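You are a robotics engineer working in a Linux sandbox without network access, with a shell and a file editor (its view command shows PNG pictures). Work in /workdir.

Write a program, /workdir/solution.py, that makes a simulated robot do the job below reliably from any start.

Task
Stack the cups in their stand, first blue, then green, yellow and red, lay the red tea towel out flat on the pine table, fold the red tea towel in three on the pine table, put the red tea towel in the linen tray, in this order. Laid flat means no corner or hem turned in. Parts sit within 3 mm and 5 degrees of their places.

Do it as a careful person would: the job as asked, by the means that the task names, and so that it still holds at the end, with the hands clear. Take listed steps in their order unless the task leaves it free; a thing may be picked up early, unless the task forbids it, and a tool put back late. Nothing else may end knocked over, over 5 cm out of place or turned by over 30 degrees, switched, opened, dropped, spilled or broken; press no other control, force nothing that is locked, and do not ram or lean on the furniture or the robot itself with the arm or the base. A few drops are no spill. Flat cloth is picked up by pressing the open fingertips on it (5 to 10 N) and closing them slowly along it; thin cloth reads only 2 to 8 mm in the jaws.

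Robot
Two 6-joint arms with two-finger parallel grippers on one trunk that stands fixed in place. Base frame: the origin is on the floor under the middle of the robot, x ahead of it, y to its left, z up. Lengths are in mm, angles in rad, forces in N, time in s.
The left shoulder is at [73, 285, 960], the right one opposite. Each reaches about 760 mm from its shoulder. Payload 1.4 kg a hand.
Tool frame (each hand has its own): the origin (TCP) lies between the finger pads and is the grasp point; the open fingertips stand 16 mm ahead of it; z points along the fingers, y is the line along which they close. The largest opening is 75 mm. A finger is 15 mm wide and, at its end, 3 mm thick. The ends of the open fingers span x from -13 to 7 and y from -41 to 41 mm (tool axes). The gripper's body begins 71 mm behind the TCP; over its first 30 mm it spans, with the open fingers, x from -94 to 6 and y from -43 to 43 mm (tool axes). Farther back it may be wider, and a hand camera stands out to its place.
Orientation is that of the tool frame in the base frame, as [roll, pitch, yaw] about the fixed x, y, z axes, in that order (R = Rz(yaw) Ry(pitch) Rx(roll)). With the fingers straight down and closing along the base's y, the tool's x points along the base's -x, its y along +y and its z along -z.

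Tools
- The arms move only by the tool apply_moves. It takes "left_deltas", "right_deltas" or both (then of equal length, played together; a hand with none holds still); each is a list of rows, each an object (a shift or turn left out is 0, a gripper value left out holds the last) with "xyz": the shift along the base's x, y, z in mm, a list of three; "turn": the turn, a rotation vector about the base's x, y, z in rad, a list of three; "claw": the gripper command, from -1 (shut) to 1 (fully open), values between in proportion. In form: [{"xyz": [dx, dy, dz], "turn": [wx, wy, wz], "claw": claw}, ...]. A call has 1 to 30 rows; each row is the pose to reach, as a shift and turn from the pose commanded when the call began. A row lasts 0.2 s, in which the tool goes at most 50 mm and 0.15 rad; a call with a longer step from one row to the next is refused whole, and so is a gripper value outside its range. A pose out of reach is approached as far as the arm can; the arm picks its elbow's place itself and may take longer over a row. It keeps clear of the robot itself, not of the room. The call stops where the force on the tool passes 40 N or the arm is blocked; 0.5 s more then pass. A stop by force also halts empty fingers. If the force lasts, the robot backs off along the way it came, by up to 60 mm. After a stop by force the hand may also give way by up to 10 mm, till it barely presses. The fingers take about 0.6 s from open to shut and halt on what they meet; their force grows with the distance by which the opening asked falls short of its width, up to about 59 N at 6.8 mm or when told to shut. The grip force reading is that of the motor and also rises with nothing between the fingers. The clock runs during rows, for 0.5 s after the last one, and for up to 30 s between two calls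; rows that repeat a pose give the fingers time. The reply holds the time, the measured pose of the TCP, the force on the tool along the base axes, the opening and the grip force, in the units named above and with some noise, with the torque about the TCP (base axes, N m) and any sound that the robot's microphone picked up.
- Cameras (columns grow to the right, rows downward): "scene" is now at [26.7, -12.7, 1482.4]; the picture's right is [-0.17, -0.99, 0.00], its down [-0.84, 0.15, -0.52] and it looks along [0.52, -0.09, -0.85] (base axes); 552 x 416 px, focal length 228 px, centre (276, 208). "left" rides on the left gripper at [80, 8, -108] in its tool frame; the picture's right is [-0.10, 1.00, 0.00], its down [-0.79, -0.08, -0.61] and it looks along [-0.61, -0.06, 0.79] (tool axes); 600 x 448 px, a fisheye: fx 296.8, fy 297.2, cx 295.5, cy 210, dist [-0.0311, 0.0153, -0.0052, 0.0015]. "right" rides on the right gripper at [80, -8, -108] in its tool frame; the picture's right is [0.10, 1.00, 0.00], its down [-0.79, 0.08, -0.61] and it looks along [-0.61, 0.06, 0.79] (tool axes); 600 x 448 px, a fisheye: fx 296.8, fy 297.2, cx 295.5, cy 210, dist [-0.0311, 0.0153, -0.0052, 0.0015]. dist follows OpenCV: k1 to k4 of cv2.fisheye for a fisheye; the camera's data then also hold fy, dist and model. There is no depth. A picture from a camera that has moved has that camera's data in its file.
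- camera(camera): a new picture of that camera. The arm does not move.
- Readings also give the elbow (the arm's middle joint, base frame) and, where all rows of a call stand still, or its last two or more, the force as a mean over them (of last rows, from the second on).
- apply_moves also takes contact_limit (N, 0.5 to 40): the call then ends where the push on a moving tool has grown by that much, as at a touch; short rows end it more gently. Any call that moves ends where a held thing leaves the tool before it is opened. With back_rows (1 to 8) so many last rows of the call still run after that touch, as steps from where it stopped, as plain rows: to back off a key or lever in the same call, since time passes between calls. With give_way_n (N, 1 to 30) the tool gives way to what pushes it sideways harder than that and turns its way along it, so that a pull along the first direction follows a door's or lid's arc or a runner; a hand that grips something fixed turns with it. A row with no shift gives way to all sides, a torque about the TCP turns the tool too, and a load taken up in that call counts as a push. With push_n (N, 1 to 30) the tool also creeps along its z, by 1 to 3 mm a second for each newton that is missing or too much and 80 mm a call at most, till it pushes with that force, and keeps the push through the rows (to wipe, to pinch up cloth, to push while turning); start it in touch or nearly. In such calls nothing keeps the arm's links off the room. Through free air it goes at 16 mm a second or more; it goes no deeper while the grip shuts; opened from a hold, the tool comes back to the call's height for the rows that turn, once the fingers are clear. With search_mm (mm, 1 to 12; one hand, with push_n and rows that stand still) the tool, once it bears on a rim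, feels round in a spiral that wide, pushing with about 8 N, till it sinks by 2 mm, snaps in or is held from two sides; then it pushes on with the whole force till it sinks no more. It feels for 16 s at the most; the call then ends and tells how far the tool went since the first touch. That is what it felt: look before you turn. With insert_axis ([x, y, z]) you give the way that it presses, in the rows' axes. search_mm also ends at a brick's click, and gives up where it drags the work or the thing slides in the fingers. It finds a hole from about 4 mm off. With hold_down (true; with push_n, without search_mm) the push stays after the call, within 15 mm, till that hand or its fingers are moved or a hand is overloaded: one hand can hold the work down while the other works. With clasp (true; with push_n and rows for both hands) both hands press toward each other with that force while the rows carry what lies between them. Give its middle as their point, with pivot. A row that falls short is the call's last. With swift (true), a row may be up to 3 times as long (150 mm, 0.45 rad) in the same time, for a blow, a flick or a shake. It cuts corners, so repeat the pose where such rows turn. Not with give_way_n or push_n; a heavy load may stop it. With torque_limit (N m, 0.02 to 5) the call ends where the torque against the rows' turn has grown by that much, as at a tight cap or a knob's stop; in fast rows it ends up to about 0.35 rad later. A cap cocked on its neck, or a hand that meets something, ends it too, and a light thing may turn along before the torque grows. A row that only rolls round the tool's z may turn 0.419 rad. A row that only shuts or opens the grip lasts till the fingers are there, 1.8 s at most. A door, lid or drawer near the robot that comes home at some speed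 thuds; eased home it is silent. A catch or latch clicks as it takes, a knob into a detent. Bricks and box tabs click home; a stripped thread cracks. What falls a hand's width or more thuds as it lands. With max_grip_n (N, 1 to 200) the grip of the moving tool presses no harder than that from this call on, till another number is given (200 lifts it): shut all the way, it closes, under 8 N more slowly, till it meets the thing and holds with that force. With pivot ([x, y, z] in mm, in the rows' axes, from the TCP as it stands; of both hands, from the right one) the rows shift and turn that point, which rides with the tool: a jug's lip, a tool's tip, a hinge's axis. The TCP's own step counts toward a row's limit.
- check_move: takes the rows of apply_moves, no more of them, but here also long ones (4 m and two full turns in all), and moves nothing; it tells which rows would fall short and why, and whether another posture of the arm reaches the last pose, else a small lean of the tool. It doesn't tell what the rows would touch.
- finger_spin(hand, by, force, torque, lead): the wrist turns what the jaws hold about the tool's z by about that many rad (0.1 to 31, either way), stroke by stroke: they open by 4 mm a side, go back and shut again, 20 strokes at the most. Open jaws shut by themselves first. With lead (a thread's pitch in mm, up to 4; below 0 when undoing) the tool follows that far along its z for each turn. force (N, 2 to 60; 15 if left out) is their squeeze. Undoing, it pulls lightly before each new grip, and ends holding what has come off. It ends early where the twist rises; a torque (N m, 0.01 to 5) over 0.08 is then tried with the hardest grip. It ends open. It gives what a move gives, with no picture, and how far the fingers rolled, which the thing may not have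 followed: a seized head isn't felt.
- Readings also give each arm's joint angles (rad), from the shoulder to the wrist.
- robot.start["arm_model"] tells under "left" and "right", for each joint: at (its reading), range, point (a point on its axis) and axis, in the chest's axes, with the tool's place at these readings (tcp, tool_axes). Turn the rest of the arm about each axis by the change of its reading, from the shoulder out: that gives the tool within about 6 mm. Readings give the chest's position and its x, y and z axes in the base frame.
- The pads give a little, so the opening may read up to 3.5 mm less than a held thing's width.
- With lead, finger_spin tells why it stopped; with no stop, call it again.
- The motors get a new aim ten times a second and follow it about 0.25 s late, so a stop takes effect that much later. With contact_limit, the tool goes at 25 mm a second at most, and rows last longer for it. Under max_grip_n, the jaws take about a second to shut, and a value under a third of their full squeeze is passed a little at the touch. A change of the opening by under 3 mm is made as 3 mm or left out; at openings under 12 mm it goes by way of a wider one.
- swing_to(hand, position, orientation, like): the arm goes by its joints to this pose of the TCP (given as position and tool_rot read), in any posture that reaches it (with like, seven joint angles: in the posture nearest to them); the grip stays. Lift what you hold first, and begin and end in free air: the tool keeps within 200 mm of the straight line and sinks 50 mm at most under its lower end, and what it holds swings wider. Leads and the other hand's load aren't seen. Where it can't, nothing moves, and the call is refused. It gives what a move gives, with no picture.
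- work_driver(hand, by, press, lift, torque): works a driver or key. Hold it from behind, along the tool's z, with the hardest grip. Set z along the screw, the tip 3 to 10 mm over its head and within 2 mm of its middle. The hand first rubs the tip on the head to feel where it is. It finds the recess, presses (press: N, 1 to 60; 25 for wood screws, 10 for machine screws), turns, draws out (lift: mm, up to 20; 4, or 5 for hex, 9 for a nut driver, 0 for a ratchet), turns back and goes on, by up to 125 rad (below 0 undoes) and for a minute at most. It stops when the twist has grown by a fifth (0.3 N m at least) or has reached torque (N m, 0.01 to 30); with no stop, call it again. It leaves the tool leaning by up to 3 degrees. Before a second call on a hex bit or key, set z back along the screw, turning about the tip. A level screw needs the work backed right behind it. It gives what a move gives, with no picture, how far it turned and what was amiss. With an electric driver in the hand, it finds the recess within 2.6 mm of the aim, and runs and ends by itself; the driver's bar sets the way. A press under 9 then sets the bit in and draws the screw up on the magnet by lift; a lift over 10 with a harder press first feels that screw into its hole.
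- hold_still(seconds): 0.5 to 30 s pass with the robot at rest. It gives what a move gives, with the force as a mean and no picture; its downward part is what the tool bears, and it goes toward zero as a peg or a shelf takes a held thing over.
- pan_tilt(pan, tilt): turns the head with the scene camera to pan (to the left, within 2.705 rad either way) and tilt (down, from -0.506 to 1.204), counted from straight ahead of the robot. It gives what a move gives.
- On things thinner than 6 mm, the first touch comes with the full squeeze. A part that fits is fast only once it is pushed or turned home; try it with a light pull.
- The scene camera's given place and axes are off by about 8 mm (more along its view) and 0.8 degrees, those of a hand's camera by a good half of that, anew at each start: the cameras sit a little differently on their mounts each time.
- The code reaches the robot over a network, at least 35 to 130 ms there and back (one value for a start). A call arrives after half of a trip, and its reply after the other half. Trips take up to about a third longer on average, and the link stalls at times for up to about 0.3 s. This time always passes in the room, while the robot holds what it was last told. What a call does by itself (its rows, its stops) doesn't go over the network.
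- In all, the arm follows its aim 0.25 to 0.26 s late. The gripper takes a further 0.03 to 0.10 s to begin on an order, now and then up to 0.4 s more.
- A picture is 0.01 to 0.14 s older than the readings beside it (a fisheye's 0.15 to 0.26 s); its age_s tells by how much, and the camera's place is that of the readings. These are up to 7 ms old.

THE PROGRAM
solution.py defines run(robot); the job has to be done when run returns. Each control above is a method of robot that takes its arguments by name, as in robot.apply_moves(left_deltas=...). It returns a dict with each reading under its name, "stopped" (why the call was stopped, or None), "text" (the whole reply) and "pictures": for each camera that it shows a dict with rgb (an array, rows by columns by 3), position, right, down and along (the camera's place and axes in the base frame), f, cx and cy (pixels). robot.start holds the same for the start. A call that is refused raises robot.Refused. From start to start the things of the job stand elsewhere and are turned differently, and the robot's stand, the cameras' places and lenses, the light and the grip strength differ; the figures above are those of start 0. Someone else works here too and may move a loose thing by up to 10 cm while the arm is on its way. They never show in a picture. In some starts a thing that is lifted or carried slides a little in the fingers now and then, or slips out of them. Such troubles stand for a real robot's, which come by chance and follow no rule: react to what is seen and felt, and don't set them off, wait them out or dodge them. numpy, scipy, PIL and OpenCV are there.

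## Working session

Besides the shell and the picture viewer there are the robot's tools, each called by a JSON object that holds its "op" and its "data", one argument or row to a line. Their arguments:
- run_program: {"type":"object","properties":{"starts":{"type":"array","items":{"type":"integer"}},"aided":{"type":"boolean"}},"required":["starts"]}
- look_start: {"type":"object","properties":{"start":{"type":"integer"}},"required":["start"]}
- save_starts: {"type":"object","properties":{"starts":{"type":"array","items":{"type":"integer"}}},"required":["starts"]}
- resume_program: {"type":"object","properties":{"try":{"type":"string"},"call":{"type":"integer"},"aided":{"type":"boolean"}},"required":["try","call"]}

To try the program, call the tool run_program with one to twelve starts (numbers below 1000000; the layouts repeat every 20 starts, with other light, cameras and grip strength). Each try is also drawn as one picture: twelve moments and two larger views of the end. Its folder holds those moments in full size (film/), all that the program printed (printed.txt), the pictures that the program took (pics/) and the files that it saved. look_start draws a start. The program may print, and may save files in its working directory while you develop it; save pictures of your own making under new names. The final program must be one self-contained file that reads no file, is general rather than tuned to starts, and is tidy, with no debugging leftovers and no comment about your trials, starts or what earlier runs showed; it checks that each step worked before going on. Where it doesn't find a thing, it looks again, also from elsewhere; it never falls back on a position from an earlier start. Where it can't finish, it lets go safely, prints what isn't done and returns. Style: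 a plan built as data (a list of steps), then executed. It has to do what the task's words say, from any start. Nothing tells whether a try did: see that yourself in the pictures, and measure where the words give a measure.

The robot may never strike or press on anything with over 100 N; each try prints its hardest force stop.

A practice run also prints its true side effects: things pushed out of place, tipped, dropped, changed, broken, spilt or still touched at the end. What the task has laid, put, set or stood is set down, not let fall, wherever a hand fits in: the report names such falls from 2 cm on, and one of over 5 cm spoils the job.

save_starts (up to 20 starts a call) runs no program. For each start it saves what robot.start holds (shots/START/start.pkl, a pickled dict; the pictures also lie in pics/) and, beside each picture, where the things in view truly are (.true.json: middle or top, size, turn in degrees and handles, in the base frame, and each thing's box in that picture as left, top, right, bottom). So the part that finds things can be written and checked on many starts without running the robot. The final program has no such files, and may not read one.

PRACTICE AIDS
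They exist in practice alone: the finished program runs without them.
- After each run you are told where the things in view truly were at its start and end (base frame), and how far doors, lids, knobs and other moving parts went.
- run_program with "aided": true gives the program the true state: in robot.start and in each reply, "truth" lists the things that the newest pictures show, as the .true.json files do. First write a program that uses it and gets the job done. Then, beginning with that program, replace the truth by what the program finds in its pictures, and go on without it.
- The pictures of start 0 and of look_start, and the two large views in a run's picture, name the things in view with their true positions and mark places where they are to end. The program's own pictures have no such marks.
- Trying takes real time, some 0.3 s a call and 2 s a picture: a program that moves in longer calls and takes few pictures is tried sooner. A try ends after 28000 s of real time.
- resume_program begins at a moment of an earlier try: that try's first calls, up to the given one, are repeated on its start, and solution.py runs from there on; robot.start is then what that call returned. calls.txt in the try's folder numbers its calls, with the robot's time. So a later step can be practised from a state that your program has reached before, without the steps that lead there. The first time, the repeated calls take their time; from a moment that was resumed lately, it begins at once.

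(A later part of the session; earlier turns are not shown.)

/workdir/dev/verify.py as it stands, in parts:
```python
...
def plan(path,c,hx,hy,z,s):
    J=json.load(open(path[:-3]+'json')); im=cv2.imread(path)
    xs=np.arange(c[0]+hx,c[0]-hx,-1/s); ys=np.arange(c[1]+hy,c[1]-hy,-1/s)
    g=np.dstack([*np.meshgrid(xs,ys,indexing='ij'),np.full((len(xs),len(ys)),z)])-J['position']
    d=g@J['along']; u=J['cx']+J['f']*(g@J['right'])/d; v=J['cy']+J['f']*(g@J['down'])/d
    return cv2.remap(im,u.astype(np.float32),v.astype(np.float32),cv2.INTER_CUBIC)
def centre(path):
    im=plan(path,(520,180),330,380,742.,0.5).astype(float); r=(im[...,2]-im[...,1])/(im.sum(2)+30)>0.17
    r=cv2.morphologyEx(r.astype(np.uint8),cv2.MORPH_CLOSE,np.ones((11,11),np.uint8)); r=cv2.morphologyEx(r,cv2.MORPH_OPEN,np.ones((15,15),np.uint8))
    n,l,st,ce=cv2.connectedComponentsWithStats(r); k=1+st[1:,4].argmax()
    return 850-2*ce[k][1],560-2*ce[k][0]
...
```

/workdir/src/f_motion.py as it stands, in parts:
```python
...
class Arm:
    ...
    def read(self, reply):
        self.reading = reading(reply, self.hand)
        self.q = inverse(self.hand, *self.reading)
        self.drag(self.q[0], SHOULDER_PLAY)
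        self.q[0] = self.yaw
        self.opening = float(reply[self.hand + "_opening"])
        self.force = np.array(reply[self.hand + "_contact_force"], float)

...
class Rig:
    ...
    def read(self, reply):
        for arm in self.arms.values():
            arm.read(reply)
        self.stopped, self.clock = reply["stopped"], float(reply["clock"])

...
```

View /workdir/view/flat.png

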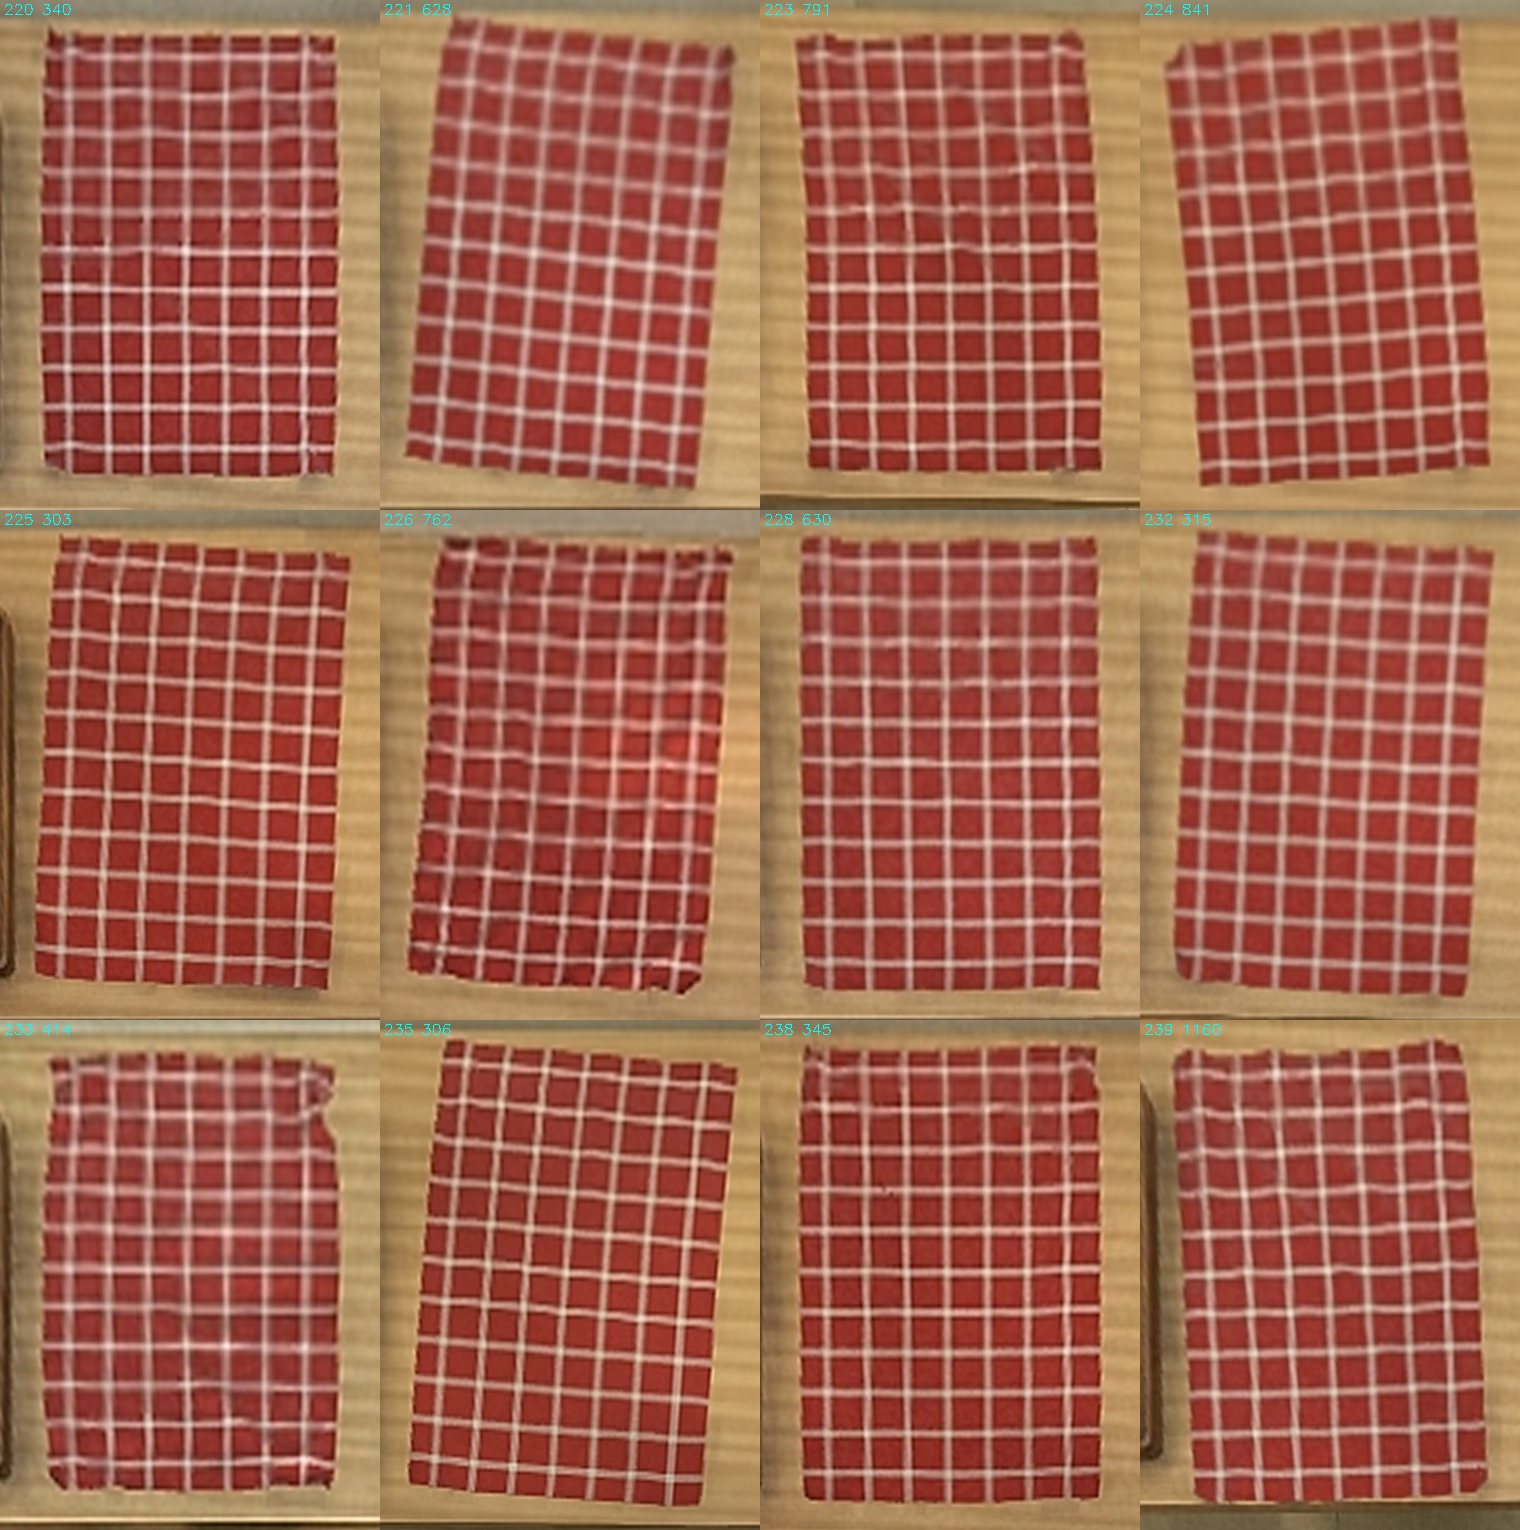

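View /workdir/view/fold.png

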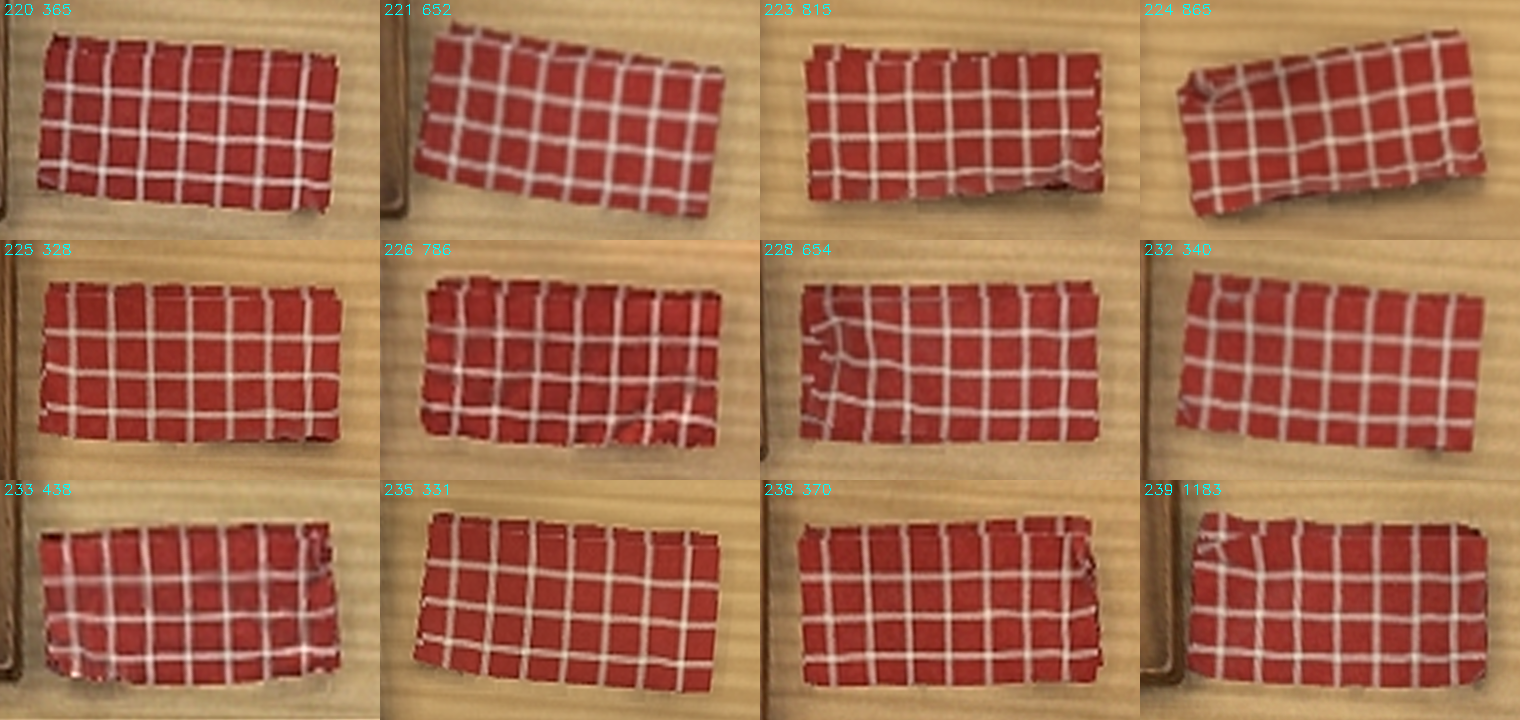

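View /workdir/view/tray.png

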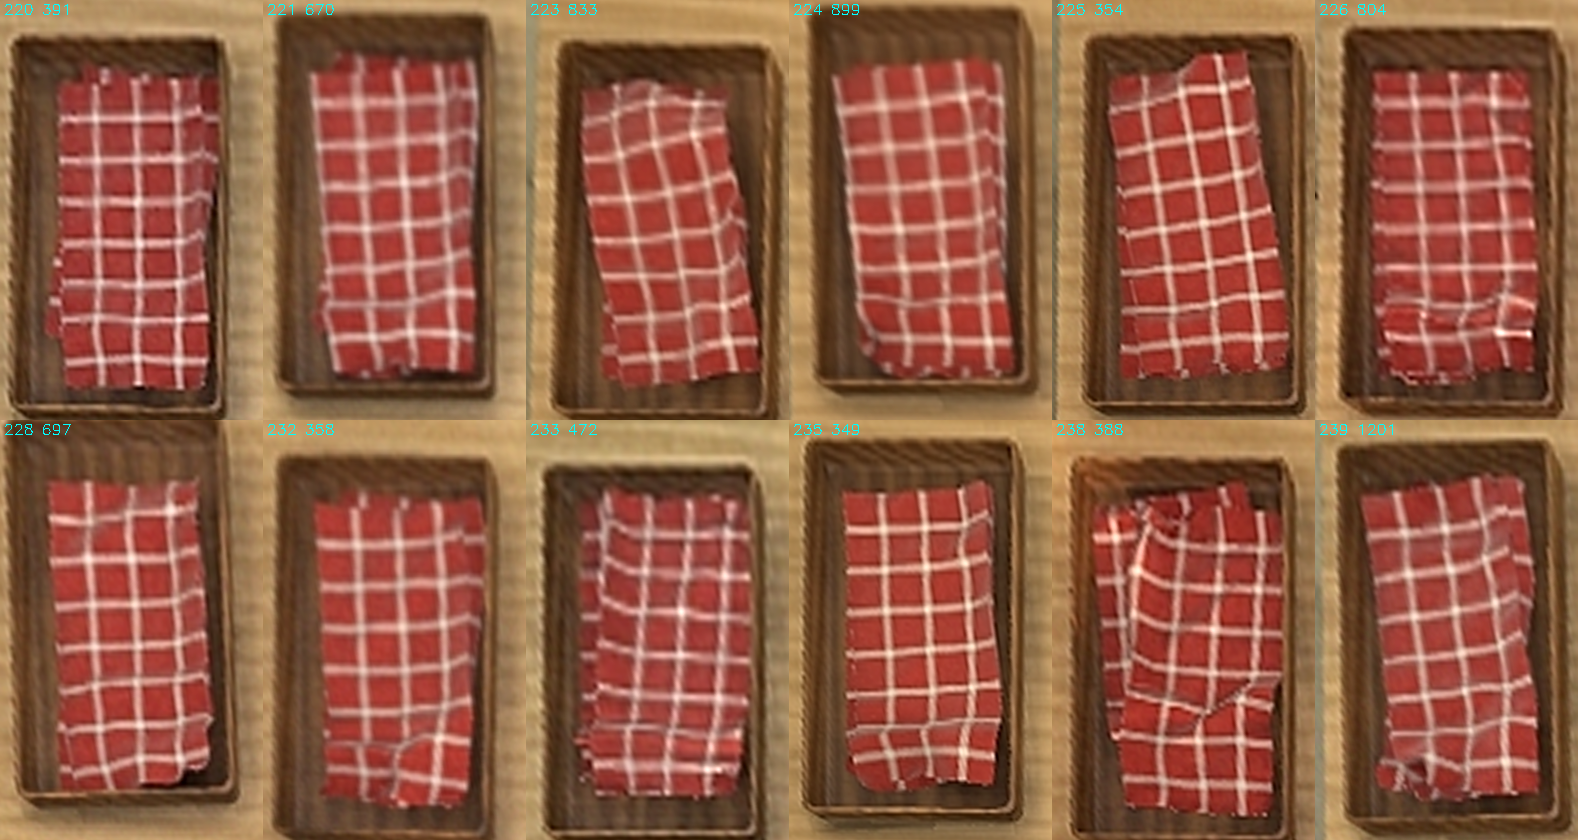

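```bash
cd /workdir && cmp solution.py dev/clean_052.py && echo same && wc -l solution.py && cat dev/verify.py && ls && ls view | head -50
```

```text
same
2915 solution.py
# verify.py RUN kind(flat|fold|tray) [starts]: plan views from the pictures of clean runs
import sys,glob,json,re,os,cv2,numpy as np
run,kind=sys.argv[1:3]; only=sys.argv[3:]
def plan(path,c,hx,hy,z,s):
    J=json.load(open(path[:-3]+'json')); im=cv2.imread(path)
    xs=np.arange(c[0]+hx,c[0]-hx,-1/s); ys=np.arange(c[1]+hy,c[1]-hy,-1/s)
    g=np.dstack([*np.meshgrid(xs,ys,indexing='ij'),np.full((len(xs),len(ys)),z)])-J['position']
    d=g@J['along']; u=J['cx']+J['f']*(g@J['right'])/d; v=J['cy']+J['f']*(g@J['down'])/d
    return cv2.remap(im,u.astype(np.float32),v.astype(np.float32),cv2.INTER_CUBIC)
def centre(path):
    im=plan(path,(520,180),330,380,742.,0.5).astype(float); r=(im[...,2]-im[...,1])/(im.sum(2)+30)>0.17
    r=cv2.morphologyEx(r.astype(np.uint8),cv2.MORPH_CLOSE,np.ones((11,11),np.uint8)); r=cv2.morphologyEx(r,cv2.MORPH_OPEN,np.ones((15,15),np.uint8))
    n,l,st,ce=cv2.connectedComponentsWithStats(r); k=1+st[1:,4].argmax()
    return 850-2*ce[k][1],560-2*ce[k][0]
ims=[]
for d in sorted(glob.glob('/workdir/runs/%s_*'%run)):
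    if only and d[-3:] not in only: continue
    P=sorted(glob.glob(d+'/pics/*.png'),key=lambda p:int(os.path.basename(p).split('_')[0])); seq=''.join(os.path.basename(p).split('_')[1][0] for p in P)
    m=list(re.finditer(r's(lr){4,7}s',seq))[-1]
    p={'flat':P[m.start()],'fold':P[m.end()-1],'tray':P[-1]}[kind]
    hx,hy,z,s={'flat':(255,190,742.,1.0),'fold':(120,190,748.,1.0),'tray':(200,125,754.,1.05)}[kind]
    im=plan(p,centre(p),hx,hy,z,s); im=np.clip(im*(200/np.percentile(im,97)),0,255).astype(np.uint8)
    cv2.putText(im,d[-3:]+' '+os.path.basename(p)[:-10],(3,14),0,0.5,(255,255,0),1); ims.append(im)
cols=6 if kind=='tray' else 4
h=min(i.shape[0] for i in ims); w=min(i.shape[1] for i in ims); ims=[i[:h,:w] for i in ims]
while len(ims)%cols: ims.append(0*ims[0])
cv2.imwrite('/workdir/view/%s.png'%kind,np.vstack([np.hstack(ims[i:i+cols]) for i in range(0,len(ims),cols)]))
__pycache__
dev
pics
runs
shots
solution.py
src
src_bak_030
src_bak_031
src_bak_032
src_bak_039
src_bak_040
src_bak_041
src_bak_042
src_bak_048
src_bak_052
start0
view
a.png
b.png
flat.png
fold.png
left.png
m.png
m1.png
m2.png
right.png
s.png
sc0.png
sc12.png
sc18.png
sc6.png
stands.png
tray.png
```

```bash
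cd /workdir && cat > dev/closer.py <<'E'
import sys,glob,re,os,cv2,numpy as np
sys.argv=['x','052','flat','none']
src=open('/workdir/dev/verify.py').read().split('ims=[]')[0]
exec(src)
ims=[]
for s in ('233','224','226'):
    d=glob.glob('/workdir/runs/052_*%s'%s)[0]
    P=sorted(glob.glob(d+'/pics/*.png'),key=lambda p:int(os.path.basename(p).split('_')[0])); seq=''.join(os.path.basename(p).split('_')[1][0] for p in P)
    m=list(re.finditer(r's(lr){4,7}s',seq))[-1]
    p=P[m.start()]
    print(s,[os.path.basename(q) for q in P[max(0,m.start()-8):m.start()+3]])
    im=plan(p,centre(p),270,200,742.,1.6); im=np.clip(im*(200/np.percentile(im,97)),0,255).astype(np.uint8)
    cv2.putText(im,s+' '+os.path.basename(p),(3,18),0,0.6,(255,255,0),1); ims.append(im)
h=min(i.shape[0] for i in ims); w=min(i.shape[1] for i in ims)
cv2.imwrite('/workdir/view/a.png',np.hstack([i[:h,:w] for i in ims]))
E
python3 dev/closer.py; for s in 233 224 226; do echo == $s; cat runs/052_*$s/printed.txt | tail -30; done
```

```text
233 ['362_right.png', '378_scene.png', '380_left.png', '381_right.png', '398_scene.png', '403_scene.png', '408_scene.png', '413_scene.png', '414_scene.png', '417_left.png', '418_right.png']
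224 ['800_scene.png', '802_left.png', '809_left.png', '816_scene.png', '824_scene.png', '826_left.png', '833_left.png', '840_scene.png', '841_scene.png', '844_left.png', '845_right.png']
226 ['709_right.png', '724_scene.png', '726_left.png', '727_right.png', '742_scene.png', '744_left.png', '745_right.png', '761_scene.png', '762_scene.png', '765_left.png', '766_right.png']
== 233
Trying again: there is no room to wipe
Trying again: the right hand has no room to pinch
Trying again: there is no room to wipe
Trying again: there is no room to wipe
Trying again: the right hand has no room to pinch
Trying again: there is no room to wipe
Trying again: there is no room to wipe
Trying again: there is no room to wipe
Trying again: there is no room to wipe
The job is done.
== 224
Trying again: the left hand cannot reach [768. 162. 752.]
The job is done.
== 226
Trying again: the red cup has slipped in the fingers
Trying again: the hands were stopped on their way
Trying again: the towel is not where it was
Trying again: the hands were stopped on their way
Trying again: the hands were stopped on their way
Trying again: the hands were stopped on their way
Trying again: the hands were stopped on their way
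The job is done.
```

View /workdir/view/a.png

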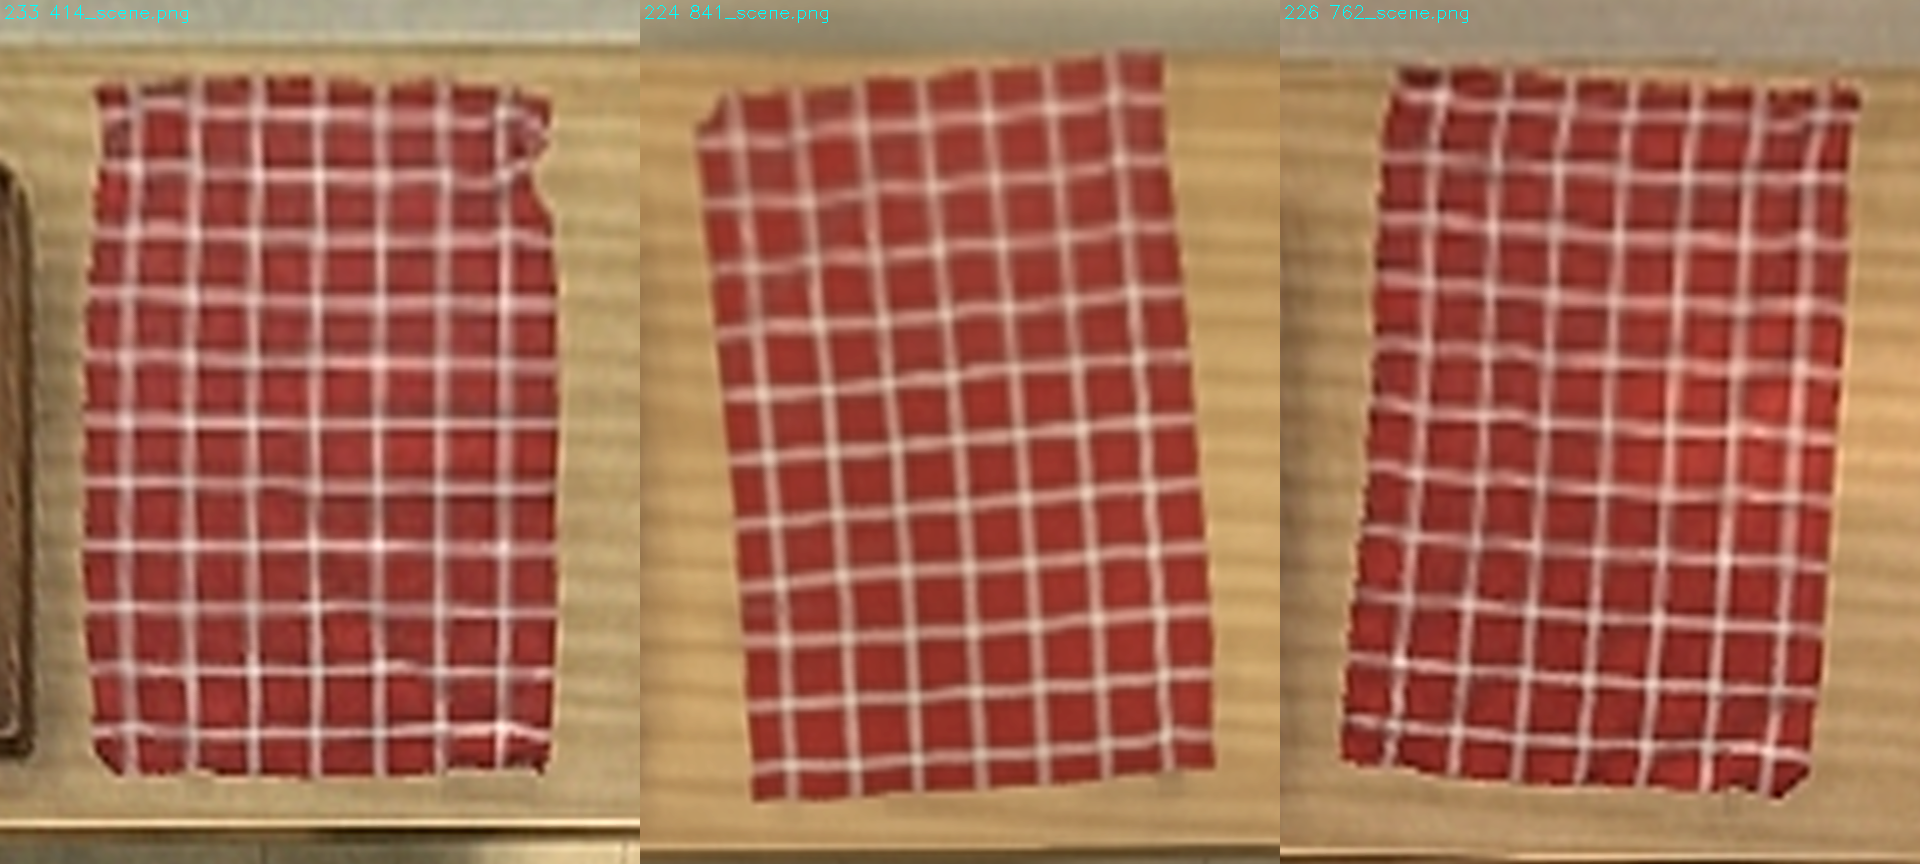

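```bash
cd /workdir && cat > dev/closer2.py <<'E'
import glob,cv2,numpy as np
L=[('224','826_left'),('224','833_left'),('224','844_left'),('226','744_left'),('226','745_right'),('226','766_right'),('233','380_left'),('233','381_right'),('233','418_right')]
ims=[]
for s,n in L:
    d=glob.glob('/workdir/runs/052_*%s'%s)[0]
    im=cv2.imread(d+'/pics/'+n+'.png'); cv2.putText(im,s+' '+n,(3,18),0,0.6,(255,255,0),1); ims.append(im)
cv2.imwrite('/workdir/view/b.png',np.vstack([np.hstack(ims[i:i+3]) for i in range(0,9,3)]))
E
python3 dev/closer2.py; ls src; wc -l src/*; grep -n "slack\|PATIENCE" solution.py
```

```text
a_geometry.py
b_view.py
c_calibration.py
d_things.py
e_room.py
f_motion.py
g_worker.py
h_cups.py
i_pinching.py
j_outline.py
k_towel.py
l_plan.py
   149 src/a_geometry.py
   172 src/b_view.py
   239 src/c_calibration.py
   534 src/d_things.py
   128 src/e_room.py
   180 src/f_motion.py
   187 src/g_worker.py
   446 src/h_cups.py
   272 src/i_pinching.py
   101 src/j_outline.py
   507 src/k_towel.py
    55 src/l_plan.py
  2970 total
2387:FLAW, MOST_SLACK, MENDS, MOST_TRIES, PATIENCE = 9.5, 10.0, 3, 90, 3600.0
2714:    def lies_flat(self, outline, slack=0.0):
2715:        return (outline.size > 0.925 - slack / 700 and outline.flaw(TOWEL_HALF).gap < FLAW + slack
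2716:                and self.room.table.outside(outline.border).max() < 6 + slack)
2718:    def lies_folded(self, outline, slack=0.0):
2719:        return 0.28 < outline.size < 0.39 + slack / 400 and outline.shortfall(PACKET_HALF) < 22 + slack
2721:    def lies_in_tray(self, outline, slack=0.0):
2722:        return (self.room.tray.outside(outline.border).max() < slack and outline.shortfall(PACKET_HALF) < 25 + slack
2723:                and 2 * outline.packet().half[1] > TOWEL_WIDTH - 8 - slack)
2725:    def mend(self, outline, slack):
2728:        while len(mended) < MENDS and not self.lies_flat(outline, slack) and 5 < outline.flaw(TOWEL_HALF).gap < 40:
2735:        return self.lies_flat(outline, slack + 2)
2740:        facing, lays, slack = None, 0, 0.0
2744:                if self.mend(outline, slack):
2747:                slack = min(slack + 2 * (outline.size > 0.92), MOST_SLACK - 2)
2748:            if self.rig.clock > PATIENCE:
2850:        for slack in TRAY_SLACKS:
2854:            if outline and self.lies_in_tray(outline, slack):
2856:            if not outline or outline.shortfall(PACKET_HALF) > 60 or slack == TRAY_SLACKS[-1]:
```

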